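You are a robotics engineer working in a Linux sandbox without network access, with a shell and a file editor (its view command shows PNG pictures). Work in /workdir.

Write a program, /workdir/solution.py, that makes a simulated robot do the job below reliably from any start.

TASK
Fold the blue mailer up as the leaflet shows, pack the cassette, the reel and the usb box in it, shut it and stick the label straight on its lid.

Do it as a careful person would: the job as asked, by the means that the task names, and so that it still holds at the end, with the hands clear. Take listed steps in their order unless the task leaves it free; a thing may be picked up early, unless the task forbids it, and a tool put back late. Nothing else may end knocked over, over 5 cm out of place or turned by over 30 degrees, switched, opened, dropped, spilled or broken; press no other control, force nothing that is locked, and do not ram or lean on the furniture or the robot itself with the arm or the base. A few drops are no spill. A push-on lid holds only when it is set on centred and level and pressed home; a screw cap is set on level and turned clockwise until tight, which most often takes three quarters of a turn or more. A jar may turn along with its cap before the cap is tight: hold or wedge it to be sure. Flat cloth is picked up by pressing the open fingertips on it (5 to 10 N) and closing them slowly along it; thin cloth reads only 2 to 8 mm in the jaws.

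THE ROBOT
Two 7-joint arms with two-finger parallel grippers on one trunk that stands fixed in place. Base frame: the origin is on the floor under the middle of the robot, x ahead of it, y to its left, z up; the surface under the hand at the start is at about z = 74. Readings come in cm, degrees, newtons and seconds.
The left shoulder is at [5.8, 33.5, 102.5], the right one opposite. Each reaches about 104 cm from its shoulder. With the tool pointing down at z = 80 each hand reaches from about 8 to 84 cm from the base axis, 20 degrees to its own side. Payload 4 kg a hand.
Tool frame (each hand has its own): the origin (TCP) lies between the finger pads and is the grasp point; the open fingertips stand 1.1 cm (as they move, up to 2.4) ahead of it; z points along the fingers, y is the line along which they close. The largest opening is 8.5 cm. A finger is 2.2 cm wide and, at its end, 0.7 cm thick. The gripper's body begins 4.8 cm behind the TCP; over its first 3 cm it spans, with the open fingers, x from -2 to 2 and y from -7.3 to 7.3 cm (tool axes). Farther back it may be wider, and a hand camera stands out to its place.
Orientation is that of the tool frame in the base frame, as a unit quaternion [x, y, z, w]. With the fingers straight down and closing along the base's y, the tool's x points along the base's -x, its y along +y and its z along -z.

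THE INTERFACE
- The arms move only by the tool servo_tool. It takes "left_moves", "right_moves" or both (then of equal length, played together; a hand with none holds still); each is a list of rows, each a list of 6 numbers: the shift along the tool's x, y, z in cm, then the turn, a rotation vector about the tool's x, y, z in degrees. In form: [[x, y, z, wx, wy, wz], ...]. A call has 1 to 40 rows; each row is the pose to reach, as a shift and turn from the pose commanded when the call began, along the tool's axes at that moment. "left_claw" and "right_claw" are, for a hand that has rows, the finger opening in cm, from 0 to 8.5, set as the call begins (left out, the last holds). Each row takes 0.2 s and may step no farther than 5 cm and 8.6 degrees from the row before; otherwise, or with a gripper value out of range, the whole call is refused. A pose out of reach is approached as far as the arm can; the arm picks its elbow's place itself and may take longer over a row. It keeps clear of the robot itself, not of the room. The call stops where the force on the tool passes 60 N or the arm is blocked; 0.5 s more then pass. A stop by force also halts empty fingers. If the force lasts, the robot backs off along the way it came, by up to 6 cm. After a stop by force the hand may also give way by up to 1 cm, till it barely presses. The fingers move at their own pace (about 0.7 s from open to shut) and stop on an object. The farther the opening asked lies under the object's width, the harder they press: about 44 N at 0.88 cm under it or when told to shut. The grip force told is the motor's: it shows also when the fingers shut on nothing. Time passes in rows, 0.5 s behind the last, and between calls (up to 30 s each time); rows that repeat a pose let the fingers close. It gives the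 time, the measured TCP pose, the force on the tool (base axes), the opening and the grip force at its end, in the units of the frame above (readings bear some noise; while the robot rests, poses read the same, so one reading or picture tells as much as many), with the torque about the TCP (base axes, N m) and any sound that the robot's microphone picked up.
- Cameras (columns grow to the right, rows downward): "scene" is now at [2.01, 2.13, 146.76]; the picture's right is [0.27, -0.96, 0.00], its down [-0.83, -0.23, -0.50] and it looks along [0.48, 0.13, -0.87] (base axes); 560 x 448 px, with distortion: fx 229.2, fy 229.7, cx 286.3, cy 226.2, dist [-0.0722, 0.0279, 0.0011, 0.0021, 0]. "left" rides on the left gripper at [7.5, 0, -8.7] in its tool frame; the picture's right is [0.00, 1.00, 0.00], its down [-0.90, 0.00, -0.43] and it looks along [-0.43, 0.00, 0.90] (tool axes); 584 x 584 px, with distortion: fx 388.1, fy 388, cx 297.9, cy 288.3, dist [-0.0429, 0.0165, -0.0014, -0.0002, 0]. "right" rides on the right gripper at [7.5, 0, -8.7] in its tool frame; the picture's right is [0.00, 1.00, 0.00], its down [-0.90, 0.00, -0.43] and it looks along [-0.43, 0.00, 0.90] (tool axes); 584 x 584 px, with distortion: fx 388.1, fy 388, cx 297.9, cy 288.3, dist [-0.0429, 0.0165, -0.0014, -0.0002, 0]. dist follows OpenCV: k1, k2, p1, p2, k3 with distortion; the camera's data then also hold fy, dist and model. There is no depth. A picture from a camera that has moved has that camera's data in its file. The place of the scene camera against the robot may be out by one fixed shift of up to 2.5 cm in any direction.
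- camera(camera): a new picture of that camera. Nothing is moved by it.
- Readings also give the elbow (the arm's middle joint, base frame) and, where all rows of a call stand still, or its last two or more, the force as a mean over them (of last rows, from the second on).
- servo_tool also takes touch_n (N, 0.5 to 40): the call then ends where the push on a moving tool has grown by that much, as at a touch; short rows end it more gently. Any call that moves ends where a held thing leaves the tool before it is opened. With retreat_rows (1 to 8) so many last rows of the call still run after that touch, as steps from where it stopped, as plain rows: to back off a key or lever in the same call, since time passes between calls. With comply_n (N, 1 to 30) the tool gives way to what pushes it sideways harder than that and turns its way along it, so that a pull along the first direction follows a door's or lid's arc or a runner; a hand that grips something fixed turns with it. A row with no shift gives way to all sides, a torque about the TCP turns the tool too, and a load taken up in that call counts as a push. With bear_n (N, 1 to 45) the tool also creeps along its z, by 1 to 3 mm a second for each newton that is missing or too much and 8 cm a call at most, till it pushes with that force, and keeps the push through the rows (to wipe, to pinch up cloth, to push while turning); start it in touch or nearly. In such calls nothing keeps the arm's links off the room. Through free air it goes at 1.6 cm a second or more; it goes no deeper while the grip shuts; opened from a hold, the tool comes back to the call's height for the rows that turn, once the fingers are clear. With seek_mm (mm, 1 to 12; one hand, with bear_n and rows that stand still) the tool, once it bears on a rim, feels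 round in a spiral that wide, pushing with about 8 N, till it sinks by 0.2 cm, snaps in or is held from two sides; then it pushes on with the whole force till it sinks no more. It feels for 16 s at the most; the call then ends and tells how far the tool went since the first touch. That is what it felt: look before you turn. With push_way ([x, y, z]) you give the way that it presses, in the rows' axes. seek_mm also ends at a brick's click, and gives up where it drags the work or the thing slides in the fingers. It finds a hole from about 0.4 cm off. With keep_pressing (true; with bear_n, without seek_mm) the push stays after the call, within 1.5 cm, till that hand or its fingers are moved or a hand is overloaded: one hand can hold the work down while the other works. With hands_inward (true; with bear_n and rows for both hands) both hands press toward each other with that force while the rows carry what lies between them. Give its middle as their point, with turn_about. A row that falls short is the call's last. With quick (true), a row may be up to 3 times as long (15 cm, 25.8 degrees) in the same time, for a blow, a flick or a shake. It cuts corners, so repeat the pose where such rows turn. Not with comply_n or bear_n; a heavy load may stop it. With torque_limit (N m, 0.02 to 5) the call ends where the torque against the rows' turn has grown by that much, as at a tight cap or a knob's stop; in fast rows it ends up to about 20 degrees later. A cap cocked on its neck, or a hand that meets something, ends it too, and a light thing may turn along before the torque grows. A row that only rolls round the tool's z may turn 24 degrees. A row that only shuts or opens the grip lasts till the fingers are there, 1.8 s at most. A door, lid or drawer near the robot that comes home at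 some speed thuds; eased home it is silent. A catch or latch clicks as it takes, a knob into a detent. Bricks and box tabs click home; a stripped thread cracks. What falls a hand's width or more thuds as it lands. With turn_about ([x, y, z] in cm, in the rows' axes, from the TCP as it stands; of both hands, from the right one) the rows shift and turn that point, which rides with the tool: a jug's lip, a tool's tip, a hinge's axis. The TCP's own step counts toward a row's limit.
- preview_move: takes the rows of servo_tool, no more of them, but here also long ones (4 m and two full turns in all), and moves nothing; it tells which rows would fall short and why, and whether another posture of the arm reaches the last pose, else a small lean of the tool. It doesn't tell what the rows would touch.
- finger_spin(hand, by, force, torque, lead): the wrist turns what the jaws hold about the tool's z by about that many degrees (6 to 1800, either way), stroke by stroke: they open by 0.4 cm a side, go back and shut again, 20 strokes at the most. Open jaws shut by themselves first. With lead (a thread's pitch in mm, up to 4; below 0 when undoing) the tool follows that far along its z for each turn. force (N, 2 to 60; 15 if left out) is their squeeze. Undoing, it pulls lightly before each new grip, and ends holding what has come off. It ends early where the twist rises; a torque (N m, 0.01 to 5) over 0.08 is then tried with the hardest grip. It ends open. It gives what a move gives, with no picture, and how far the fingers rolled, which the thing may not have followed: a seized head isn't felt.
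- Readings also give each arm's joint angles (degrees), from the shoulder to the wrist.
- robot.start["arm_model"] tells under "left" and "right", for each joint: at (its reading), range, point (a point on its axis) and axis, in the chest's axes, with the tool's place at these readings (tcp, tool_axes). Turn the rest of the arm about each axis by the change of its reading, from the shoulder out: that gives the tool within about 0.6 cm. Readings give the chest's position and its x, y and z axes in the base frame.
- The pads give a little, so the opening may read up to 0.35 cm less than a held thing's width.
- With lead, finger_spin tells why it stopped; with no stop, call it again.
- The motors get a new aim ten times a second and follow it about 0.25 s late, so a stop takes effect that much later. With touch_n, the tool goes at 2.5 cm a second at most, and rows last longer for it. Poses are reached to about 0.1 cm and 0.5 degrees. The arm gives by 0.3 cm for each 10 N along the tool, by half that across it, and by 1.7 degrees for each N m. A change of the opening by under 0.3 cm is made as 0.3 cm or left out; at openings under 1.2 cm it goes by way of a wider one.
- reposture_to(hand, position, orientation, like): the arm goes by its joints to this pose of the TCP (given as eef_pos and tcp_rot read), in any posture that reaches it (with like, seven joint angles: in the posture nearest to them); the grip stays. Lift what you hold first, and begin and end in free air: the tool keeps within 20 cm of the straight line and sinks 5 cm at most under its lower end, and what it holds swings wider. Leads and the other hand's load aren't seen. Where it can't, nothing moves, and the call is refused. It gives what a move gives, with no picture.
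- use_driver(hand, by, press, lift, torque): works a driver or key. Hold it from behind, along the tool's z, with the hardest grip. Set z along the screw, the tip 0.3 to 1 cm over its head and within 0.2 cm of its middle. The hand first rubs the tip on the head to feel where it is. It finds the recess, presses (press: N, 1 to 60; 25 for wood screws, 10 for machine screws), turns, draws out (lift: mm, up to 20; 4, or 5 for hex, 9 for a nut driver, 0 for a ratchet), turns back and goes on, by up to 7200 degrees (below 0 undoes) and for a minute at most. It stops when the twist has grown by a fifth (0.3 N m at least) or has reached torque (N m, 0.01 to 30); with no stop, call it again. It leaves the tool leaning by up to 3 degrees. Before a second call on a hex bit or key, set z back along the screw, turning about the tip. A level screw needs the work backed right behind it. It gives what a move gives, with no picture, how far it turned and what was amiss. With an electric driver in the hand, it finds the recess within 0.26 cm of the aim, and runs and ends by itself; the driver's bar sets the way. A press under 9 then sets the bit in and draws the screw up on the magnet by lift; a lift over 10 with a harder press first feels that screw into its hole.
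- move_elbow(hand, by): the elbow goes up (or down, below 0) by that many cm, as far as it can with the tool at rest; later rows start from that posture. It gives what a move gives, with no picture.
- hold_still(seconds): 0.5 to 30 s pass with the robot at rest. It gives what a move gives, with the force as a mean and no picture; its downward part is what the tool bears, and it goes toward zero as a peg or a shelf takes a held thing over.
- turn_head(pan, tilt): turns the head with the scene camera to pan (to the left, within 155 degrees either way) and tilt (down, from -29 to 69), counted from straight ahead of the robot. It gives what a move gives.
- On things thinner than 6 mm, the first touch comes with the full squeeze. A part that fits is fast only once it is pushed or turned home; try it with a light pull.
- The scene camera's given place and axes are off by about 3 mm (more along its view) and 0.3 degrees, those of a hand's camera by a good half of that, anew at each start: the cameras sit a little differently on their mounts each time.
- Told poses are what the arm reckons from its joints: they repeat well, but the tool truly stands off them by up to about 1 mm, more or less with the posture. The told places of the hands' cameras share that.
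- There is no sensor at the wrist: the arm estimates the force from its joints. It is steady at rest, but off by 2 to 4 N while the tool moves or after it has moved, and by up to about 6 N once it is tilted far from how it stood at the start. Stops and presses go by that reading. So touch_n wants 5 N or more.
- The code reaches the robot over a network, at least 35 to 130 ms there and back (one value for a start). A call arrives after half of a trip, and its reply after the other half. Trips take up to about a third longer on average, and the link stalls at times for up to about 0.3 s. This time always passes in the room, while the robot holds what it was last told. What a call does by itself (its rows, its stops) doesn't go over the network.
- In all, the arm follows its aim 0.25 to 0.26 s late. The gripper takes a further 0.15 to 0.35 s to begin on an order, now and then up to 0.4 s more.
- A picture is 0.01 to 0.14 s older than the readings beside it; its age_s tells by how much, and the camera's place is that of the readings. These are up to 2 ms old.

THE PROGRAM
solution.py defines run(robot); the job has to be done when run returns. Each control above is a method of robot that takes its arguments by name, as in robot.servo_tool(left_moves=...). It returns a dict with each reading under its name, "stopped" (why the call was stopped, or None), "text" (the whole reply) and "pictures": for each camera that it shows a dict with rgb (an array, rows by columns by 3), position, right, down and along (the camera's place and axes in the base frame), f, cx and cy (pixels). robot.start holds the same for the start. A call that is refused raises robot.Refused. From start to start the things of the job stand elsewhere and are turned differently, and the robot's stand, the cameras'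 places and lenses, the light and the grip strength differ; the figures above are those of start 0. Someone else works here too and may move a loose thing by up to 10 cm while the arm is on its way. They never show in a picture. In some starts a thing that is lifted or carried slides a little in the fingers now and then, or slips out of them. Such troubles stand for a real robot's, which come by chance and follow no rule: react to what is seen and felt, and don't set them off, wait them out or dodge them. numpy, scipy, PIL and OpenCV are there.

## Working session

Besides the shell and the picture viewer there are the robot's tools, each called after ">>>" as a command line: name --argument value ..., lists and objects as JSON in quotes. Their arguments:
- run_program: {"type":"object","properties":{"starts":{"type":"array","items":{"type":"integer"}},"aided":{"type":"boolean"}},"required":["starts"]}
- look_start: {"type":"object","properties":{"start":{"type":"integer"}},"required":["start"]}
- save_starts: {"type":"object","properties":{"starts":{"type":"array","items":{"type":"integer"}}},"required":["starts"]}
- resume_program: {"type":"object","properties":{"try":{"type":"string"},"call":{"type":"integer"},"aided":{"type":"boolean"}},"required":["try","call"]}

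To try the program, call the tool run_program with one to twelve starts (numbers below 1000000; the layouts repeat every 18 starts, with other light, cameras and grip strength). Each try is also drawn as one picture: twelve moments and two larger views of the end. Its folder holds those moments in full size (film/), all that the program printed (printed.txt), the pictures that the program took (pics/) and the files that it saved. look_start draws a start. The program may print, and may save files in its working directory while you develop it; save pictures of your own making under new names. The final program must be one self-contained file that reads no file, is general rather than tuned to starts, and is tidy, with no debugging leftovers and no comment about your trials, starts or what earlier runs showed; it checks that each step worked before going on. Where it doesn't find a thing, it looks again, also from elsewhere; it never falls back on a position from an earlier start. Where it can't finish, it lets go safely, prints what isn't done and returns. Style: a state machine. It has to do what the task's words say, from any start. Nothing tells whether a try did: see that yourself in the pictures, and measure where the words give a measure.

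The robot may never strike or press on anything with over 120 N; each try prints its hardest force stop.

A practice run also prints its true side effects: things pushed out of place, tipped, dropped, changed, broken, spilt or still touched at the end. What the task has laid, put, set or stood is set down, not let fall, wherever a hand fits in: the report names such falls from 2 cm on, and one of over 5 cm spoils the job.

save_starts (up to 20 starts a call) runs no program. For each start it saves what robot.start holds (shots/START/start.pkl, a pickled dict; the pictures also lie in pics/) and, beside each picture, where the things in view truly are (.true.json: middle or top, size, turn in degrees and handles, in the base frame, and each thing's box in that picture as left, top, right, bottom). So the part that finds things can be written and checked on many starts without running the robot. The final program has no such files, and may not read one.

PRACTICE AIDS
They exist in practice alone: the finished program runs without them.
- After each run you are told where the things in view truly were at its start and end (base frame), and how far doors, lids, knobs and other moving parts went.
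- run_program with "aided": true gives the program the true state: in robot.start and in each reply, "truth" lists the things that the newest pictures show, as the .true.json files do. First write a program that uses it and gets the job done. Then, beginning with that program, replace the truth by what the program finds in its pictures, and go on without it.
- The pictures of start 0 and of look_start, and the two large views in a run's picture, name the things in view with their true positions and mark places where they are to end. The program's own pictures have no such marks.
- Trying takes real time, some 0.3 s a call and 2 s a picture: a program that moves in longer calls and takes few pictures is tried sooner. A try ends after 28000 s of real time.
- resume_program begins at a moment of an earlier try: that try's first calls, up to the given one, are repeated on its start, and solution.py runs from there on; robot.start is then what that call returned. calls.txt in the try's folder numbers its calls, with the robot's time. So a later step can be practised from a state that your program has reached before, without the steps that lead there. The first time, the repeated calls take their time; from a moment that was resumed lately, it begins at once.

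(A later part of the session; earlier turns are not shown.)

```bash
cd /workdir/src; cat a_base.py b_hands.py c_mailer.py x_dev.py mk.sh
```

```text
import math
import re
import numpy as np
import cv2
from scipy.spatial.transform import Rotation as Rot

TABLE = 74.0
SIDE = {'left': -1, 'right': 1}
CAM_AT = np.array([7.5, 0, -8.7])
CAM_AXES = np.array([[0, 1, 0], [-0.9023, 0, -0.4311], [-0.4311, 0, 0.9023]]).T
UP = np.array([0, 0, 1.0])
JOINT_STIFFNESS = np.array([115e3] * 4 + [60e3] * 3)
TOOL_GIVE = np.diag([0.015, 0.015, 0.03])


class Failed(Exception):
    """A step that did not work."""


def vec(*v):
    return np.array(v, float)


def unit(v):
    v = np.asarray(v, float)
    return v / np.linalg.norm(v)


def wrap(a, about=0.0, period=360.0):
    return (a - about + period / 2) % period - period / 2 + about


def turn(axis, deg):
    return cv2.Rodrigues(np.asarray(axis, float) * math.radians(deg))[0]


def heading(deg):
    return vec(math.cos(math.radians(deg)), math.sin(math.radians(deg)), 0)


def tool(lean_x, lean_y, camera):
    """Tool axes: the wrist leans toward +x and +y by these degrees, the camera stands at that heading."""
    return turn((-lean_y, lean_x, 0), 1) @ turn(UP, camera) @ np.diag([1.0, -1, -1])


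def untool(R, hand):
    """The arguments of tool() for these axes, with the heading in the range that this wrist can turn through."""
    up = -R[:, 2]
    size = math.hypot(up[0], up[1])
    lean = up[:2] / max(size, 1e-9) * math.degrees(math.atan2(size, up[2]))
    x = turn((-lean[1], lean[0], 0), -1) @ R[:, 0]
    return vec(*lean, wrap(math.degrees(math.atan2(x[1], x[0])), 60 * SIDE[hand]))


def tip_length(opening):
    """How far the fingertips stand ahead of the TCP."""
    return math.sqrt(5.715 ** 2 - (opening / 2 - 0.53) ** 2) - 3.3


def corner(R, way, opening=0.0):
    """The point of the fingertips, in tool axes, that lies farthest along a direction."""
    d = np.clip(8 * R.T @ way, -1, 1)
    return vec(1.1 * d[0], (opening / 2 + 0.7) * d[1], tip_length(opening))


def ramp(x, xs, ys):
    return float(np.interp(x, xs, ys))


def other(hand):
    return 'left' if hand == 'right' else 'right'


class Hands:
    """Moves the arms along poses (position, axes) given in the base frame."""

    def __init__(self, robot):
        self.robot = robot
        self.last = dict(robot.start)
        self.aim = {h: self.pose(h) for h in SIDE}
        self.carrying = False

    def pose(self, hand):
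        return vec(*self.last[hand + '_eef_pos']), Rot.from_quat(self.last[hand + '_tcp_rot']).as_matrix()

    def force(self, hand):
        return vec(*self.last[hand + '_wrist_force'])

    def opening(self, hand):
        return self.last[hand + '_gripper_width']

    def lag(self, hand):
        return self.pose(hand)[0] - self.aim[hand][0]

    def softness(self, hand):
        """The matrix that takes a force on the fingertips to how far they give."""
        model = self.robot.start['arm_model'][hand]
        R, t, points, axes = np.eye(3), np.zeros(3), [], []
        for now, then, point, axis in zip(self.last[hand + '_joint angles'], model['at'], model['point'], model['axis']):
            points.append(R @ point + t)
            axes.append(R @ axis)
            E = turn(unit(axis), now - then)
            R, t = R @ E, t + R @ (point - E @ point)
        J = np.cross(axes, R @ model['tcp'] + t - np.array(points)).T
        axes = self.aim[hand][1]
        return J @ np.diag(1 / JOINT_STIFFNESS) @ J.T + axes @ TOOL_GIVE @ axes.T

    def load(self, hand):
        """The force on the tool, told from how far it stands off its aim."""
        return np.linalg.solve(self.softness(hand), self.lag(hand))

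    def pushing(self, hand, pose, force):
        """The aim that makes the tool, stopped at this pose, push with this force."""
        return pose[0] + self.softness(hand) @ force, pose[1]

    def rows(self, hand, poses, step):
        out, (p0, R0) = [], self.aim[hand]
        for p1, R1 in poses:
            a0, a1 = untool(R0, hand), untool(R1, hand)
            angle = np.linalg.norm(a1 - a0) * (1 + 0.004 * np.hypot(*np.maximum(abs(a0[:2]), abs(a1[:2]))))
            n = max(1, math.ceil(np.linalg.norm(p1 - p0) / step), math.ceil(angle / 7.5))
            out += [(p0 + (p1 - p0) * k / n, tool(*(a0 + (a1 - a0) * k / n))) for k in range(1, n + 1)]
            p0, R0 = p1, R1
        return out

    def move(self, paths, claws=None, step=4.0, rest=0, **how):
        """Runs each hand through its poses; returns why it stopped early, or None."""
        rows = {h: self.rows(h, poses, step) for h, poses in paths.items()}
        n = max(map(len, rows.values())) + rest
        rows = {h: r + r[-1:] * (n - len(r)) for h, r in rows.items()}
        claws = {h + '_claw': float(w) for h, w in (claws or {}).items() if w is not None}
        while n:
            size = min(n, 40)
            for h, r in rows.items():
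                for k in range(1, size):
                    if np.trace(self.aim[h][1].T @ r[k][1]) < -0.8:
                        size = k
                        break
            args = {}
            for h, r in rows.items():
                p0, R0 = self.aim[h]
                args[h + '_moves'] = [[*map(float, R0.T @ (p - p0)), *map(float, Rot.from_matrix(R0.T @ R).as_rotvec(degrees=True))]
                                      for p, R in r[:size]]
            self.last.update(self.robot.servo_tool(**args, **claws, **how))
            why = self.last['stopped'] or ('out of reach' if 'out of reach' in self.last['text'] else None)
            slid = why and re.search(r'row (\d+).*held thing left', why)
            if slid and not self.carrying:
                size, why = int(slid[1]) - 1, None
            for h in rows:
                self.aim[h] = self.pose(h) if why or slid else rows[h][size - 1]
                rows[h] = rows[h][size:]
            if why:
                return why
            n, claws = n - size, {}
        return None

    def go(self, hand, *poses, claw=None, **how):
        why = self.move({hand: poses}, {hand: claw}, **how)
        if why:
            raise Failed(f'the {hand} hand was stopped: {why}')

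    def both(self, left, right, claws=(None, None), **how):
        why = self.move({'left': left, 'right': right}, dict(zip(SIDE, claws)), **how)
        if why:
            raise Failed(f'the hands were stopped: {why}')

    def raised(self, hand, height):
        """The present aim, moved straight up to at least this height over the table."""
        p, R = self.aim[hand]
        return vec(p[0], p[1], max(p[2], TABLE + height)), R

    def wait(self, seconds):
        self.last.update(self.robot.hold_still(seconds=seconds))

    def picture(self, camera):
        self.last.update(self.robot.camera(camera=camera))
        return self.last['pictures'][camera]


CARD = 0.3


def mailer_panels():
    """The blank as name: (parent, point on the crease, its axis, outline). X runs along the box, Y toward the lid."""
    def strip(x, y0, y1):
        return [(-x, y0), (x, y0), (x, y1), (-x, y1)]
    tuck = [(7.8, 23.06), (7.8, 26.6), (7.5, 27.75), (6.65, 28.6), (5.5, 28.9)]
    panels = {'base': (None, (0, 0), (1, 0), strip(9.32, -5.65, 5.65)),
              'front': ('base', (0, -5.65), (-1, 0), strip(9.1, -12.12, -5.65)),
              'back': ('base', (0, 5.65), (1, 0), strip(9.1, 5.65, 12.14)),
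              'lid': ('back', (0, 12.14), (1, 0), strip(8.18, 12.14, 23.06)),
              'tuck': ('lid', (0, 23.06), (1, 0), tuck + [(-x, y) for x, y in tuck[::-1]])}
    ear = [(9.0, 6.0), (14.2, 6.0), (14.2, 10.35), (11.7, 11.75), (9.0, 11.9)]
    sides = {'outer': ('base', [(9.32, -5.8), (15.83, -5.8), (15.83, 5.8), (9.32, 5.8)]),
             'top': ('outer', [(15.83, -5.35), (16.5, -5.35), (16.5, 5.35), (15.83, 5.35)]),
             'inner': ('top', [(16.5, -5.33), (22.7, -5.05), (22.7, 5.05), (16.5, 5.33)]),
             'back ear': ('back', ear),
             'front ear': ('front', [(x, -y) for x, y in ear]),
             'wing': ('lid', [(8.18, 12.3), (9.6, 12.7), (11.0, 13.65), (12.4, 15.1), (13.75, 17.05), (13.75, 20.4), (8.18, 22.35)])}
    for hand, s in SIDE.items():
        for name, (parent, outline) in sides.items():
            panels[f'{hand} {name}'] = (f'{hand} {parent}' if parent in sides else parent, (s * outline[0][0], 0), (0, -s),
                                        [(s * x, y) for x, y in outline])
    return {name: (parent, vec(*at, CARD / 2), vec(*axis, 0), np.array(outline, float))
            for name, (parent, at, axis, outline) in panels.items()}


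PANELS = mailer_panels()


class Mailer:
    """Where the mailer lies and how far each crease is folded."""

    def __init__(self, x, y, yaw, folds=None):
        self.x, self.y, self.yaw = x, y, yaw
        self.folds = {name: 0.0 for name in PANELS}
        self.folds.update(folds or {})

    def folded(self, folds):
        return Mailer(self.x, self.y, self.yaw, {**self.folds, **folds})

    def frame(self, panel='base'):
        """Axes and origin that take a point of the flat blank to where that panel now has it."""
        parent, at, axis, _ = PANELS[panel]
        if parent is None:
            R0, t0 = turn(UP, self.yaw), vec(self.x, self.y, TABLE)
            at = PANELS['back'][1]
            axis = -axis
        else:
            R0, t0 = self.frame(parent)
        R = turn(axis, self.folds[panel])
        return R0 @ R, t0 + R0 @ (at - R @ at)

    def point(self, x, y, z=0.0, panel='base'):
        R, t = self.frame(panel)
        return R @ vec(x, y, z) + t

    def tool(self, lean_x, lean_y, camera=-90):
        return turn(UP, self.yaw) @ tool(lean_x, lean_y, camera)

    def tip_at(self, x, y, z, R, opening=0.0):
        """The pose with the lowest point of the fingertips at this place of the mailer's frame."""
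        return self.point(x, y, z) - R @ corner(R, -UP, opening), R

    def way(self, x, y, z=0.0):
        return turn(UP, self.yaw) @ vec(x, y, z)

    def face_push(self, panel, x, y, R, gap=0.0, tip=None):
        """The pose in which the fingertips touch the panel's outer face at this point of the blank."""
        if tip is None:
            tip = corner(R, self.frame(panel)[0][:, 2])
        return self.point(x, y, -gap, panel) - R @ tip, R

    def edge_push(self, panel, x, y, along, R, overlap, gap=0.0, opening=0.0):
        """The pose in which the panel's edge lies on the side of the shut fingers, this far up from their tips.

        Where the tips would then pass through the panel, they touch its face instead."""
        P = self.frame(panel)[0]
        edge, inward, z = self.point(x, y, 0, panel), P[:, 2], R[:, 2]
        outward = P @ vec(along[1], -along[0], 0)
        toward = unit(np.cross(P @ vec(*along, 0), z))
        toward *= np.sign(toward @ (inward - outward))
        depth = z @ inward
        if depth > 0:
            z, toward = unit(z - depth * inward), inward
        return edge + overlap * z - gap * toward - R @ corner(R, toward, opening), R


# ---- experiment helpers (truth based)
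import time
NAMES = {'back wall': 'back', 'front wall': 'front', 'lid': 'lid', 'tuck flap': 'tuck'}
for _h in SIDE:
    NAMES.update({f'{_h} outer wall': f'{_h} outer', f'{_h} wall top': f'{_h} top', f'{_h} inner wall': f'{_h} inner',
                  f'{_h} back ear': f'{_h} back ear', f'{_h} front ear': f'{_h} front ear', f'{_h} lid wing': f'{_h} wing'})
PIV = {'back': (0, 5.65), 'front': (0, -5.65), 'left outer': (-9.32, 0), 'right outer': (9.32, 0)}
def tr(b):
    return {NAMES.get(t['name'].replace('blue mailer ', ''), t['name']): t for t in b.last['truth']}
def true_box(b, old=None):
    T = tr(b); m = T['blue mailer']
    src = []; dst = []
    for n, q in PIV.items():
        if n in T: src.append(q); dst.append(T[n]['pivot'][:2])
    folds = dict(old.folds) if old else {}
    folds.update({n: t['now'] for n, t in T.items() if n in PANELS and 'now' in t})
    src.append((0, 0)); dst.append(m['centre'][:2])
    src = np.array(src, float); dst = np.array(dst, float)
    s = src - src.mean(0); d = dst - dst.mean(0); a0 = math.radians(m['yaw'])
    a = math.atan2((s[:, 0] * d[:, 1] - s[:, 1] * d[:, 0]).sum() + 60 * math.sin(a0), (s * d).sum() + 60 * math.cos(a0))
    c = dst.mean(0) - turn(UP, math.degrees(a))[:2, :2] @ src.mean(0)
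    return Mailer(c[0], c[1], math.degrees(a), folds)
def short(n): return ''.join(w[0] for w in n.split()).upper() if ' ' in n else n
def show(b, tag):
    if 'truth' not in b.last: print(tag); return
    T = tr(b); m = T.get('blue mailer', {})
    s = ' '.join(f"{short(n)}={t['now']:.0f}" for n, t in sorted(T.items()) if 'now' in t and abs(t['now']) > 0.6 and (not ONLY or n in ONLY))
    f = ' '.join(f"{h[0]}F{np.round(b.force(h)).astype(int).tolist()}L{np.round(b.load(h)).astype(int).tolist()}".replace(' ', '') for h in SIDE)
    snd = [l for l in b.last['text'].split('\n') if 'sound' in l or 'heard' in l or 'short' in l or 'click' in l]
    for h in SIDE: LOG.append((h, b.last[h + '_joint angles'], b.lag(h), b.force(h), b.last[h + '_torque']))
    M = true_box(b) if m else Mailer(0, 0, 0)
    print(f"{b.last.get('time_s', 0):.0f} {tag}: {s} | {M.x:.1f},{M.y:.1f},{M.yaw:.1f} t{m.get('tilt')} | {f} {snd or ''}")
LOG = []
def savelog():
    import pickle; pickle.dump(LOG, open('log.pkl', 'wb'))
def resync(b):
    for h in SIDE:
        F = b.force(h)
        if np.linalg.norm(F) > 9:
            b.aim[h] = b.aim[h][0] - b.softness(h) @ F, b.aim[h][1]
def free(b, hand):
    b.wait(0.5); b.aim[hand] = b.pose(hand)
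ONLY = []
#!/bin/sh
# usage: mk.sh file...  (joined after the common parts)
cd /workdir/src && cat a_base.py b_hands.py c_mailer.py "$@" > ../solution.py && python3 -m py_compile ../solution.py
```

```bash
cd /workdir/src; cat job.py; cat e26.py e27.py
```

```text
class Job:
    def __init__(self, robot):
        self.b = Hands(robot)
        self.M = true_box(self.b)

    def sync(self, **folds):
        self.M = true_box(self.b, self.M.folded({k.replace('_', ' '): v for k, v in folds.items()}))

    def hold(self, hand, x, y, R, force=22, brace=(0, 0), via=()):
        b, M = self.b, self.M
        b.go(hand, *via, M.tip_at(x, y, 0.9, R))
        on = M.tip_at(x, y, CARD, R)
        b.go(hand, on, b.pushing(hand, on, M.way(0, 0, -force / 2)), b.pushing(hand, on, M.way(*brace, -force)), rest=1)

    def let_go(self, hand, *via):
        p, R = self.b.pose(hand)
        self.b.go(hand, (p, R), (p + 1.5 * UP, R), *via)

    def pry(self, hand, edge, inward, R, force, angles):
        """edge(a): pose at the edge; pushes with the force, then follows."""
        b = self.b
        start = edge(0)
        b.go(hand, (start[0] - 1.5 * inward + 1.5 * UP, R), (start[0] - 1.0 * inward - 0.1 * UP, R))
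        extra = b.softness(hand) @ (force * inward - 2 * UP)
        for _ in range(3):
            b.go(hand, (start[0] + extra, R), step=0.7, rest=1); show(b, 'pry')
            short = force - (-b.load(hand) @ inward)
            if short < 2:
                break
            extra += b.softness(hand) @ ((short + 1) * inward)
        at = b.pose(hand)[0] - start[0]
        at[2] = 0
        b.go(hand, *[(edge(a)[0] + at + b.softness(hand) @ (force * inward), R) for a in angles], rest=4)
        return at

    def open_up(self):
        b, M = self.b, self.M
        far, near = M.tool(8, 0, 90), M.tool(0, 0)
        b.both([M.tip_at(-3.5, -14.2, 15, near), M.tip_at(-3.5, -14.2, 2, near)], [M.tip_at(16, 9, 24, far), M.tip_at(3, 9, 8, far)], (0, 0))
        self.hold('right', 3, 9, far, 26, (0, -4)); show(b, 'hold back')
        edge = lambda a: M.folded({'base': a}).edge_push('front', -3.5, -12.12, (1, 0), near, 0.05)
        at = self.pry('left', edge, M.way(0, 1), near, 12, (3, 8, 14, 20, 26, 31, 36, 42)); show(b, 'lift')
        R = M.tool(0, -30)
        arc = lambda a: self.M.folded({'front': a, 'back': 0}).edge_push('front', -3.5, -12.12, (1, 0), R, 2.0)
        b.go('left', M.tip_at(-3.5, -12, 12, near), M.tip_at(-3.5, -15, 11, near), M.tip_at(-3.5, -15, 4, R), M.tip_at(-3.5, -14, 0.2, R), arc(28), step=3); show(b, 'under')
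        self.let_go('right', M.tip_at(3, 9, 4, far), M.tip_at(4, 0, 4, far))
        self.hold('right', 4, 0, far); show(b, 'hold base')
        b.go('left', *map(arc, (35, 42, 50)), rest=2); show(b, 'front 50')
        self.sync(front=20, back=11)
        M = self.M
        b.go('left', arc(38), M.tip_at(-3.5, -16, 3, R), M.tip_at(-3.5, -14, 8, R), M.tip_at(-4, -3.3, 7, M.tool(-10, -41))); show(b, 'front free')

    def back_wall(self):
        b, M = self.b, self.M
        far, Rs = M.tool(8, 0, 90), M.tool(40, -5, 90)
        self.let_go('right', M.tip_at(4, 0, 4, far), M.tip_at(10, 10, 12, far), M.tip_at(13, 25.5, 12, Rs))
        self.hold('left', -4, -3.3, M.tool(-10, -41)); show(b, 'hold front')
        self.sync(); M = self.M

        def raise_lid(a):
            R = M.tool(ramp(a, (20, 70), (40, 50)), ramp(a, (30, 80), (-5, 16)), 90)
            return M.folded({'back': a, 'lid': 0, 'tuck': 0}).edge_push('tuck', 7.8, 24.8, (0, 1), R, 2.0)

        def push_lid(a, s):
            R = M.tool(ramp(a, (112, 140), (50, 15)), ramp(a, (90, 120, 140), (20, 8, 12)), 90)
            state = M.folded({'back': a, 'lid': -max(0, a - 128) * 1.1})
            return state.face_push('back', ramp(a, (112, 140), (6.5, 3.5)), 5.65 + s, R)
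        b.go('right', M.tip_at(12, 25.5, 0.4, Rs), raise_lid(9)); show(b, 'under lid')
        b.go('right', *map(raise_lid, (13, 19, 25, 31, 38, 45, 52, 59, 66, 73, 80))); show(b, 'lid 80')
        b.go('right', push_lid(86, 17), push_lid(90, 13), push_lid(94, 10)); show(b, 'low')
        b.go('right', push_lid(102, 9), push_lid(110, 7), push_lid(116, 5.6), *[push_lid(a, 5.4) for a in (124, 132)]); show(b, 'over 132')
        b.go('right', *[push_lid(a, 5.4) for a in (140, 148, 156, 165)]); show(b, 'over')
        b.wait(3); show(b, 'dwelt')
        b.go('right', push_lid(171, 5.4), push_lid(177, 5.4)); show(b, 'over more')
        for _ in range(3): b.wait(3); show(b, 'dwelt')
        p, R = push_lid(80, 9)
        b.go('right', push_lid(165, 5.4), push_lid(150, 5.4), push_lid(135, 5.4), push_lid(120, 5.4), push_lid(105, 6), push_lid(92, 7), (p, R), (p + M.way(3, 5, 2), R), (p + M.way(13, 6, 4), R)); show(b, 'released')
        self.sync(back=90, lid=-8)

    def front_wall(self):
        b, M = self.b, self.M
        R0 = M.tool(0, -18)
        b.go('right', M.tip_at(26, 2, 14, M.tool(15, 0, 90)), M.tip_at(24, -4, 14, M.tool(10, 0, 180)), M.tip_at(16, -8, 12, M.tool(5, 0)))
        Rh = M.tool(-16, -14)
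        self.let_go('left', M.tip_at(-4, -2, 2, M.tool(-10, -41)), M.tip_at(-4.2, 2.4, 2, Rh))
        self.hold('left', -4.2, 2.4, Rh, 25); show(b, 'hold')
        self.sync(); M = self.M

        def arc(a):
            return M.folded({'front': a}).edge_push('front', 6.3, -12.12, (1, 0), M.tool(ramp(a, (30, 90), (0, 10)), -ramp(a, (90, 125), (18, 5))), 1.4)
        b.go('right', M.tip_at(6, -14.5, 5, R0), M.tip_at(6, -14.5, 0.2, R0), arc(23), *map(arc, range(32, 163, 10)), arc(165)); show(b, 'front over')
        b.wait(3); show(b, 'dwelt')
        b.go('right', arc(171)); show(b, 'over more')
        for _ in range(2): b.wait(3); show(b, 'dwelt')
        b.go('right', *map(arc, (160, 150, 135, 115, 95, 75)), M.tip_at(6, -12, 8, M.tool(0, -5))); show(b, 'released')
        self.sync(front=90)

    def ears(self, hand):
        b, s = self.b, SIDE[hand]
        for wall, t in (('front', -1), ('back', 1)):
            M, ear = self.M, f'{hand} {wall} ear'

            def arc(a, gap=0):
                R = M.tool(s * ramp(a, (30, 90, 150), (45, 30, 22)), ramp(a, (-45, 0, 60, 150), (20, 8, -10, -14))) if t > 0 else M.tool(s * ramp(a, (0, 90), (8, 20)), ramp(a, (100, 150), (0, 6)))
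                return M.folded({ear: a}).face_push(ear, s * ramp(a, (20, 60), (13.2, 12.8)), t * 8.4, R, gap)
            p, R = arc(-45, 1.5)
            b.go(hand, (p + M.way(s * 6, 0, 6), R), (p + M.way(s * 3, 0, 0), R), (p, R), *map(arc, range(-39, 150, 13)), arc(154)); show(b, ear)
            b.wait(5); show(b, 'dwelt')
            b.go(hand, *map(arc, (140, 125, 105, 85, 70)), M.tip_at(s * 16, 0, 4, M.tool(s * 30, -5))); show(b, 'released')
            self.sync(**{ear: 89})

    def swap(self, hand):
        b, M, s = self.b, self.M, SIDE[hand]
        Rh = M.tool(s * 13, -1, -90 - 45 * s)
        self.let_go(other(hand), M.tip_at(-s * 3.5, 0, 10, M.tool(-s * 10, -3)), M.tip_at(-s * 20, -6, 12, M.tool(-s * 15, 0)))
        self.hold(hand, s * 3.0, 0.7, Rh, 22, via=[b.raised(hand, 12), M.tip_at(s * 4, -1, 10, Rh), M.tip_at(s * 3, 0.3, 4, Rh)]); show(b, 'swapped')
        self.sync()

    def square(self, hand):
        b, M, s = self.b, self.M, SIDE[hand]
        R = M.tool(s * 55, 22, 90)
        push = lambda a, gap=0: M.folded({'back': 81 + a / 3, 'lid': -21 + a}).face_push('lid', s * 6, 20, R, gap)
        b.go(hand, M.tip_at(s * 22, 0, 12, M.tool(s * 30, 0, -90 - 90 * s)), M.tip_at(s * 22, 8, 15, M.tool(s * 40, 10, 90)), M.tip_at(s * 19, 16, 14, R), push(0, 2)); show(b, 'behind')
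        for a in (10, 18, 26):
            b.go(hand, push(a), rest=1); show(b, f'push {a}')
        b.go(hand, push(15), push(0, 2), M.tip_at(s * 19, 16, 14, R), M.tip_at(s * 22, 8, 15, M.tool(s * 40, 10, 90)), M.tip_at(s * 22, -4, 14, M.tool(s * 20, 0, -90 - 90 * s))); show(b, 'back free')
        R = M.tool(s * 28, -4)
        push = lambda a, gap=0: M.folded({'front': a}).face_push('front', s * 7.6, -10.9, R, gap)
        b.go(hand, M.tip_at(s * 14, -9, 8, R), push(78, 1.5), push(85), push(93), rest=2); show(b, 'front')
        b.go(hand, push(80, 1.5), M.tip_at(s * 16, -8, 9, R)); show(b, 'front free')
        self.sync(front=90, back=90)

    def side_lift(self, hand):
        b, M, s = self.b, self.M, SIDE[hand]
        outer, top, inner = (f'{hand} {n}' for n in ('outer', 'top', 'inner'))
        state = lambda a, g: M.folded({outer: a, top: g / 2, inner: g / 2})
        R = M.tool(0, 0, 90 + 90 * s)
        b.go(hand, M.tip_at(s * 25, 0, 9, M.tool(0, 0)), M.tip_at(s * 25, 0, 3, R))
        edge = lambda g: state(0, g).edge_push(inner, s * 22.7, 0, (0, s), R, 0.05)
        self.pry(hand, edge, M.way(-s, 0), R, 11, (5, 12, 20, 28, 36, 44, 52)); show(b, 'lifted')
        b.go(hand, M.tip_at(s * 25, 0, 6, R)); show(b, 'free')
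        self.sync(**{top: 0, inner: 18}); M = self.M
        R = M.tool(s * 35, 0)
        up = lambda a, overlap=2.0: M.folded({outer: a, top: a / 6, inner: 18 + min(a / 2, 15)}).edge_push(inner, s * 22.7, 0, (0, s), M.tool(s * ramp(a, (10, 60), (35, 50)), 0), overlap)
        b.go(hand, M.tip_at(s * 25, 0, 5, R), M.tip_at(s * 24, 0, 0.25, R), up(0, 1.4)); show(b, 'under')
        b.go(hand, up(4, 1.5), up(9, 1.7), *map(up, (16, 24, 32))); show(b, 'up 32')
        b.go(hand, *map(up, (40, 48, 56, 64, 72)), rest=5); show(b, 'up 72')
        b.go(hand, up(55), up(38), M.tip_at(s * 22, 0, 7, M.tool(s * 55, 0))); show(b, 'free')
        self.sync(**{outer: 37, top: 3, inner: 19})

    def side_roll(self, hand):
        b, M, s = self.b, self.M, SIDE[hand]
        outer, top, inner = (f'{hand} {n}' for n in ('outer', 'top', 'inner'))
        state = lambda a, g: M.folded({outer: a, top: min(g / 2, 42), inner: g - min(g / 2, 42)})
        y0 = 2.2

        def push(a, g, gap=0):
            R = turn(M.way(0, 1), s * 55) @ M.tool(0, -10)
            y = np.sign(R[:, 1] @ M.way(-s, 0))
            return state(a, g).face_push(inner, s * 21.2, y0, R, gap, tip=vec(0, y * (3.6 + ramp(a + g, (120, 145), (0.7, 0))), tip_length(7.2)))

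        def pinch(g, h, tilt=0):
            S = state(90, g)
            o, i = S.point(s * (9.32 + h), 0, 0, outer), S.point(s * 21.2, 0, 0, inner)
            d = i - o
            lean = math.degrees(math.atan2(max(d[2], 0), d @ M.way(-s, 0))) if g < 150 else 0
            R = turn(M.way(0, 1), s * lean) @ M.tool(0, -tilt)
            w = abs(d @ R[:, 1])
            y = np.sign(R[:, 1] @ M.way(s, 0))
            return S.face_push(outer, s * (9.32 + h), y0, R, tip=vec(0, y * w / 2, tip_length(w))), w
        p, R = push(37, 22, 2)
        b.go(hand, (p + M.way(s * 2, 0, 2), R), claw=7.2, rest=3)
        b.go(hand, (p, R), push(37, 22), push(48, 30), push(60, 40)); show(b, 'push 60')
        b.go(hand, push(74, 48), push(87, 55)); show(b, 'push 87')
        for g, h, tilt in ((65, 4.2, 10), (80, 4.2, 10), (95, 4.2, 10), (110, 4.2, 10), (125, 4.0, 14), (140, 3.2, 22), (155, 2.7, 33), (168, 2.4, 33)):
            pose, w = pinch(g, h, tilt)
            b.go(hand, pose, claw=w, rest=1); show(b, f'g {g} w {w:.1f} {b.opening(hand)}')
            if g == 95:
                Rh = b.aim[other(hand)][1]
                self.let_go(other(hand), M.tip_at(-s * 5, 0, 10, Rh), M.tip_at(-s * 14, -3, 14, Rh)); show(b, 'holder off')
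        (p, R), _ = pinch(180, 2.2, 33)
        p += M.way(-s * 0.2, 0)
        b.go(hand, (p, R), claw=1.3, rest=3); show(b, f'w {b.opening(hand)}')
        at = lambda z, force: b.pushing(hand, (vec(p[0], p[1], TABLE + z), R), -force * UP)
        for k in range(3):
            b.go(hand, at(3.5, 8), at(3.45, 18), rest=2); show(b, f'down {b.pose(hand)[0][2]} {b.opening(hand)}')
            heard = 'click' in b.last['text']
            b.go(hand, b.aim[hand], claw=0, rest=4); show(b, f'squeeze {b.pose(hand)[0][2]} {b.opening(hand)}')
            heard |= 'click' in b.last['text']
            b.go(hand, at(3.45, 5), claw=1.6, rest=3); show(b, f'relax {b.pose(hand)[0][2]} {b.opening(hand)}')
            heard |= 'click' in b.last['text']
            b.go(hand, at(3.4, 15), at(3.28, 28), rest=4); show(b, f'home {b.pose(hand)[0][2]} {b.opening(hand)}')
            heard |= 'click' in b.last['text']
            if heard: break
        b.go(hand, (p, R), claw=2.5, rest=3); show(b, 'open')
        b.go(hand, (p - 8 * R[:, 2] + 2 * UP, R)); show(b, 'up')
        self.sync(**{outer: 90, top: 90, inner: 90})

    # ---- packing
    def pack(self, name, width, x, z, nudge=None):
        b, M = self.b, self.M
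        t = tr(b).get(name) or self.items[name]
        c, a = vec(*t['centre'][:2], TABLE), (t['yaw'] if name != 'reel' else 180)
        a = wrap(a, 170, 180)
        to = vec(5.8, -33.5, 0) - c * (1, 1, 0)
        lean = max(0, math.degrees(math.asin((np.linalg.norm(to) - 69) / 31)))
        R = tool(*(lean * unit(to)[:2]), a)
        at = lambda h: (c + h * UP - R @ corner(R, -UP, width) * (0, 0, 1) - R[:, 2] * tip_length(width) * (1, 1, 0), R)
        Rp = M.tool(0, -3)
        side = M.tip_at(23, -2, 12, Rp)
        b.go('right', side, at(12), at(3), claw=min(8.5, width + 1.8)); show(b, 'above ' + name)
        b.go('right', at(0.15), rest=1)
        b.go('right', at(0.15), claw=width - 0.3, rest=3); show(b, f'grip {b.opening("right")} {b.last["right_grip_force"]}')
        put = lambda h, x=x: (M.point(x, 0.35, h) - Rp[:, 2] * tip_length(width), Rp)
        b.go('right', at(4), at(12), side, put(10), put(z + 1.5)); show(b, f'over {b.opening("right")} {b.last["right_grip_force"]}')
        b.go('right', put(z + 0.2), rest=2, step=0.7); show(b, 'down')
        b.go('right', put(z + 0.2), claw=width + 0.7, rest=2); show(b, 'open')
        if nudge:
            b.go('right', put(3.2))
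            b.go('right', put(3.2, 1.2), put(3.2, 1.2), claw=0, rest=3)
            b.go('right', put(1.0, 1.2), put(1.0, nudge), put(1.0, nudge + 1), step=1.5); show(b, 'nudged')
        b.go('right', put(10, 1))
        show(b, 'packed'); self.sync()
        if 'truth' in b.last:
            F, o = self.M.frame()
            for n, t in tr(b).items():
                if n in ('reel', 'usb box', 'cassette'): print('   ', n, np.round((vec(*t['centre']) - o) @ F, 1), round(t['yaw'] - self.M.yaw), t.get('tilt'))

    def grip_wall(self, hand):
        b, M, s = self.b, self.M, SIDE[hand]
        R = M.tool(0, -14)
        at = lambda z: (M.point(s * 8.98, -2.4, z) - R[:, 2] * tip_length(1), R)
        b.go(hand, (at(10)[0] + M.way(s * 6, -3), R), at(9), claw=3.2)
        b.go(hand, at(3.2), rest=1)
        b.go(hand, at(3.2), claw=0.3, rest=3); show(b, f'wall gripped {b.opening(hand)}')
        self.sync()

    def leave_wall(self, hand):
        b, M, s = self.b, self.M, SIDE[hand]
        p, R = b.aim[hand]
        b.go(hand, (p, R), claw=3, rest=2)
        b.go(hand, (p - 6 * R[:, 2], R), (p - 6 * R[:, 2] + M.way(s * 14, -2, 2), R)); show(b, "wall left")

    def wing(self, hand, lid):
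        b, M, s = self.b, self.M.folded({'lid': lid}), SIDE[hand]
        wing = f'{hand} wing'
        P, o = M.frame('lid')
        out, up, front = s * P[:, 0], P[:, 1], P[:, 2]
        z = unit(-out * math.cos(math.radians(14)) - front * math.sin(math.radians(14))) * math.sin(math.radians(62)) - up * math.cos(math.radians(62))
        x = unit(up - (up @ z) * z)
        R = np.array([x, np.cross(z, x), z]).T
        y = np.sign(R[:, 1] @ front)

        def sweep(a, r, w, gap=0):
            S = M.folded({wing: a})
            n = R.T @ S.frame(wing)[0][:, 2]
            tip = vec(1.1 * np.clip(8 * n[0], -1, 1) * 0, y * (w / 2 + (0.7 if n[1] * y > 0 else 0)), tip_length(w))
            return S.face_push(wing, s * (8.18 + r), 18.2, R, gap + 1.1 * abs(n[0]), tip=tip)
        w = 5.6
        p, _ = sweep(0, 4.6, w, 2.5)
        b.go(hand, (p + 12 * out + 9 * front + 3 * UP, M.tool(s * 40, 0, 90 + 90 * s)), (p + 6 * out + UP, R), (p, R), claw=w); show(b, 'behind wing')
        b.go(hand, *[sweep(a, 4.6, w) for a in (0, 15, 30, 45)]); show(b, 'wing 45')
        b.go(hand, *[sweep(a, 4.4, w) for a in (60, 75, 90)]); show(b, 'wing 90')
        b.go(hand, *[sweep(a, 4.2, w) for a in (102, 114)]); show(b, 'wing 114')
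        b.go(hand, sweep(128, 3.8, 4), claw=4, rest=1); show(b, 'wing 128')
        b.go(hand, sweep(143, 3.4, 2.4), claw=2.4, rest=1); show(b, 'wing 143')
        b.go(hand, sweep(158, 3.2, 1.3), claw=1.3, rest=1); show(b, f'wing 158 {b.opening(hand)}')
        b.wait(6); show(b, 'dwelt')
        b.go(hand, sweep(143, 3.4, 2.4), claw=2.4)
        b.go(hand, sweep(128, 3.8, 4), claw=4)
        p, _ = sweep(90, 4.2, w)
        b.go(hand, sweep(110, 4.2, w), (p, R), (p + 5 * out, R), (p + 12 * out + 9 * front + 3 * UP, M.tool(s * 40, 0, 90 + 90 * s)), claw=w); show(b, 'wing free')
        self.sync(**{wing: 90})

    def tuck(self, hand, lid, most=110):
        b, M, s = self.b, self.M.folded({'lid': lid}), SIDE[hand]

        def pinch(a, out=0):
            P = M.folded({'tuck': a}).frame('tuck')[0]
            z = -s * P[:, 0] * math.cos(0.4) - P[:, 1] * math.sin(0.4)
            x = unit(P[:, 1] - (P[:, 1] @ z) * z)
            R = np.array([x, np.cross(z, x), z]).T
            return M.folded({'tuck': a}).point(s * 5.2, 25.3, CARD / 2, 'tuck') - (tip_length(0.3) + out) * z, R
        b.go(hand, M.tip_at(s * 18, 2, 18, M.tool(s * 40, 0, 90 + 90 * s)), pinch(0, 6), pinch(0), claw=3.5)
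        b.go(hand, pinch(0), claw=0, rest=3); show(b, f'tuck gripped {b.opening(hand)}')
        for a in (30, 60, 90, most):
            b.go(hand, *map(pinch, np.linspace(a - 20, a, 4))); show(b, f'tuck {a}')
        b.wait(5); show(b, 'dwelt')
        b.go(hand, *map(pinch, np.linspace(most, 68, 6))); show(b, 'tuck back')
        b.go(hand, pinch(68), claw=2.5, rest=3); show(b, 'tuck open')
        b.go(hand, pinch(68, 6)); show(b, 'tuck free')
        self.sync(tuck=66)

    def shut(self, hand, lid):
        b, M, s = self.b, self.M, SIDE[hand]
        w = 4.7

        def straddle(lid, tuck, lean, w=w, x=0, up=0):
            S = M.folded({'lid': lid, 'tuck': tuck})
            R = M.tool(0, -lean, 90 + 90 * s)
            crease = S.point(x, 23.06, CARD / 2, 'lid')
            back, fore = S.frame('lid')[0], S.frame('tuck')[0]
            across = R[:, 1] * np.sign(R[:, 1] @ M.way(0, -1))
            a0, b0 = crease - back[:, 2] * CARD / 2, crease - fore[:, 2] * CARD / 2
            (ra, rb), *_ = np.linalg.lstsq(np.array([back[:, 1], fore[:, 1]]).T, w * across - (b0 - a0), rcond=None)
            return a0 - ra * back[:, 1] + across * w / 2 - (tip_length(w) + up) * R[:, 2], R
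        p, R = straddle(lid - 3, 107, lid + 2, up=5.5)
        b.go(hand, (p + M.way(s * 14, -3, 2), M.tool(s * 15, 0, 90 + 90 * s)), (p, R), claw=w); show(b, 'above')
        for up in (3, 2, 1, 0):
            b.go(hand, straddle(lid - 3, 107, lid + 2, up=up), step=1); show(b, f'press {up}')
        lean = lambda a: ramp(a, (lid, 30, 60), (lid + 2, 8, 22))
        Rs = M.tool(-s * 38, 24, 90)
        stop = lambda gap, z=2.5: (M.point(0, 5.8 + gap, z) - Rs @ corner(Rs, M.way(0, -1)), Rs)
        for a in (-4, 5, 15, 25, 35, 45, 53, 58, 62, 66):
            if a == 45:
                b.go(other(hand), M.tip_at(-s * 22, 2, 10, M.tool(-s * 20, 5, -90 + 90 * s)), M.tip_at(-s * 18, 11, 8, Rs), stop(4, 5), stop(1.5), claw=0)
                b.go(other(hand), stop(-0.1), step=1, rest=1); show(b, 'stop set')
            b.go(hand, straddle(a - 4, ramp(a - 4, (35, 53), (107, 123)), lean(a - 4)), straddle(a, ramp(a, (35, 53), (107, 123)), lean(a))); show(b, f'lid {a}')

        def push(a, w=7.0):
            R = M.tool(0, -ramp(a, (65, 85), (22, 0)), 90 + 90 * s)
            y = np.sign(R[:, 1] @ M.way(0, 1))
            return M.folded({'lid': a}).face_push('lid', 0, 19.4, R, tip=vec(0, y * w / 2, tip_length(w)))
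        b.go(hand, push(66), claw=7, rest=2); show(b, 'wide')
        for a in (72, 80, 86, 90, 92):
            b.go(hand, push(a), rest=1); show(b, f'lid {a}')
        b.go(hand, b.pushing(hand, push(92), -10 * UP), rest=1); show(b, 'pressed')
        b.wait(6); show(b, 'dwelt')
        p, R = push(90)
        b.go(hand, (p + 5 * UP, R)); show(b, 'off')
        b.go(hand, (p + 8 * UP + M.way(s * 20, 0), R)); show(b, 'off')
        b.go(other(hand), stop(2), stop(5, 10), M.tip_at(-s * 20, 12, 12, Rs))
        b.wait(8); show(b, 'dwelt')

DONE = dict(front=91, back=91, lid=91, tuck=88, **{f'{h}_{n}': 90 for h in SIDE for n in ('back_ear', 'front_ear', 'outer', 'top', 'inner', 'wing')})
def lab(b, tag):
    t = tr(b).get('label') if 'truth' in b.last else None
    show(b, f'{tag} {t and {k: t[k] for k in ("centre", "yaw", "tilt", "foot_top_z", "size")}} w={b.opening("right")}')
def run(robot):
    j = Job(robot); b = j.b
    ONLY.extend(['lid'])
    b.wait(0.5)
    j.sync(**DONE); M = j.M
    if 'truth' not in b.last: b.both([M.tip_at(-20,3,15,M.tool(0,0,0))], [M.tip_at(20,12,12,M.tool(38,24,90))], (7,0)); show(b, 'init')
    L = Mailer(50, 43, -73)
    R = L.tool(79, -12, -90)
    R = turn(UP, L.yaw - 8) @ tool(80, 0, -90)
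    at = lambda out=0, up=0: (L.point(3.1, -3.25, 7.5 + up) - (tip_length(0) + out) * R[:, 2], R)
    eye = M.tool(-10, 12, 90)
    b.both([M.tip_at(-20, 8, 26, M.tool(0, 0, 0)), M.tip_at(-25, 12, 30, M.tool(0, 0, 0))], [M.tip_at(22, 4, 14, M.tool(30, 0, 180)), M.tip_at(14, -4, 14, M.tool(60, 0, -90))], (0, 2.6))
    b.go('right', at(16, 5), at(7, 0.4)); lab(b, 'before')
    b.go('right', at(0.1, 0.4), step=2, rest=1); lab(b, 'around')
    b.picture('right'); b.picture('scene')
    b.go('right', at(0, 0.7), claw=0, rest=5); lab(b, 'shut')
    b.picture('right')
    for up in (1.5, 3, 5, 8):
        b.go('right', at(0, up), step=0.7, rest=1); lab(b, f'up {up}')
        b.picture('right')
    b.picture('scene')
    b.go('right', at(14, 8), step=2, rest=1); lab(b, 'away')
    b.picture('right'); b.picture('scene'); b.picture('left')

DONE = dict(front=91, back=91, lid=91, tuck=88, **{f'{h}_{n}': 90 for h in SIDE for n in ('back_ear', 'front_ear', 'outer', 'top', 'inner', 'wing')})
def lab(b, M, tag):
    t = tr(b).get('label') if 'truth' in b.last else None
    F, o = M.frame()
    if t: print(tag, np.round((vec(*t['centre']) - o) @ F, 2), round(t['yaw'] - M.yaw, 1), t['tilt'], t['foot_top_z'], b.opening('right'), np.round(b.load('right')), np.round(b.load('left')), b.last['time_s'])
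    else: show(b, tag)
def run(robot):
    b = Hands(robot)
    M = Mailer(44.6, 0.95, -83.8, {k.replace('_', ' '): v for k, v in DONE.items()})
    R0 = turn(UP, M.yaw - 8) @ tool(80, 0, -90)
    def at(up, roll=0, out=0):
        R = turn(M.way(1, 0), roll) @ R0
        return M.point(5.6, -3.25, 7.65 + up) - (tip_length(0) + out) * R[:, 2], R
    if 'truth' not in b.last: b.both([M.tip_at(-25, 12, 30, M.tool(0, 0, 0))], [M.tip_at(10,0,20,M.tool(40,0,-90)), at(9)], (0,0)); show(b, 'init')
    else: b.wait(0.5)
    b.go('right', at(9), step=3, rest=3); lab(b, M, 'over')
    eye = M.tip_at(-11, 0, 16, M.tool(-5, 0, 0))
    b.go('left', eye); b.picture('left')
    for roll in (15, 30):
        b.go('right', at(9, roll), rest=4); lab(b, M, f'roll {roll}')
    b.go('right', at(9, 20), at(6, 20), step=2, rest=3); lab(b, M, 'up 6')
    for up in (4, 3, 2, 1):
        b.go('right', at(up, 20), step=0.6, rest=1); lab(b, M, f'up {up}'); b.picture('left')
    b.go('right', at(0.4, 10), at(0, 0), step=0.5, rest=1); lab(b, M, 'down'); b.picture('left'); b.picture('right')
    Rl = M.tool(-20, 5, 0)
    on = M.tip_at(1, 0.5, 6.75, Rl)
    b.go('left', M.tip_at(1, 0.5, 9, Rl), on, b.pushing('left', on, -8 * UP), step=2, rest=2); lab(b, M, 'pressed')
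    b.go('right', at(0.6), claw=1.2, rest=4); lab(b, M, 'opened'); b.picture('right')
    for out in (1, 2, 3, 5):
        b.go('right', at(0.6, 0, out), step=0.5, rest=1); lab(b, M, f'out {out}'); b.picture('right')
    b.go('left', M.tip_at(1, 0.5, 9, Rl), eye); lab(b, M, 'off'); b.picture('left')
```

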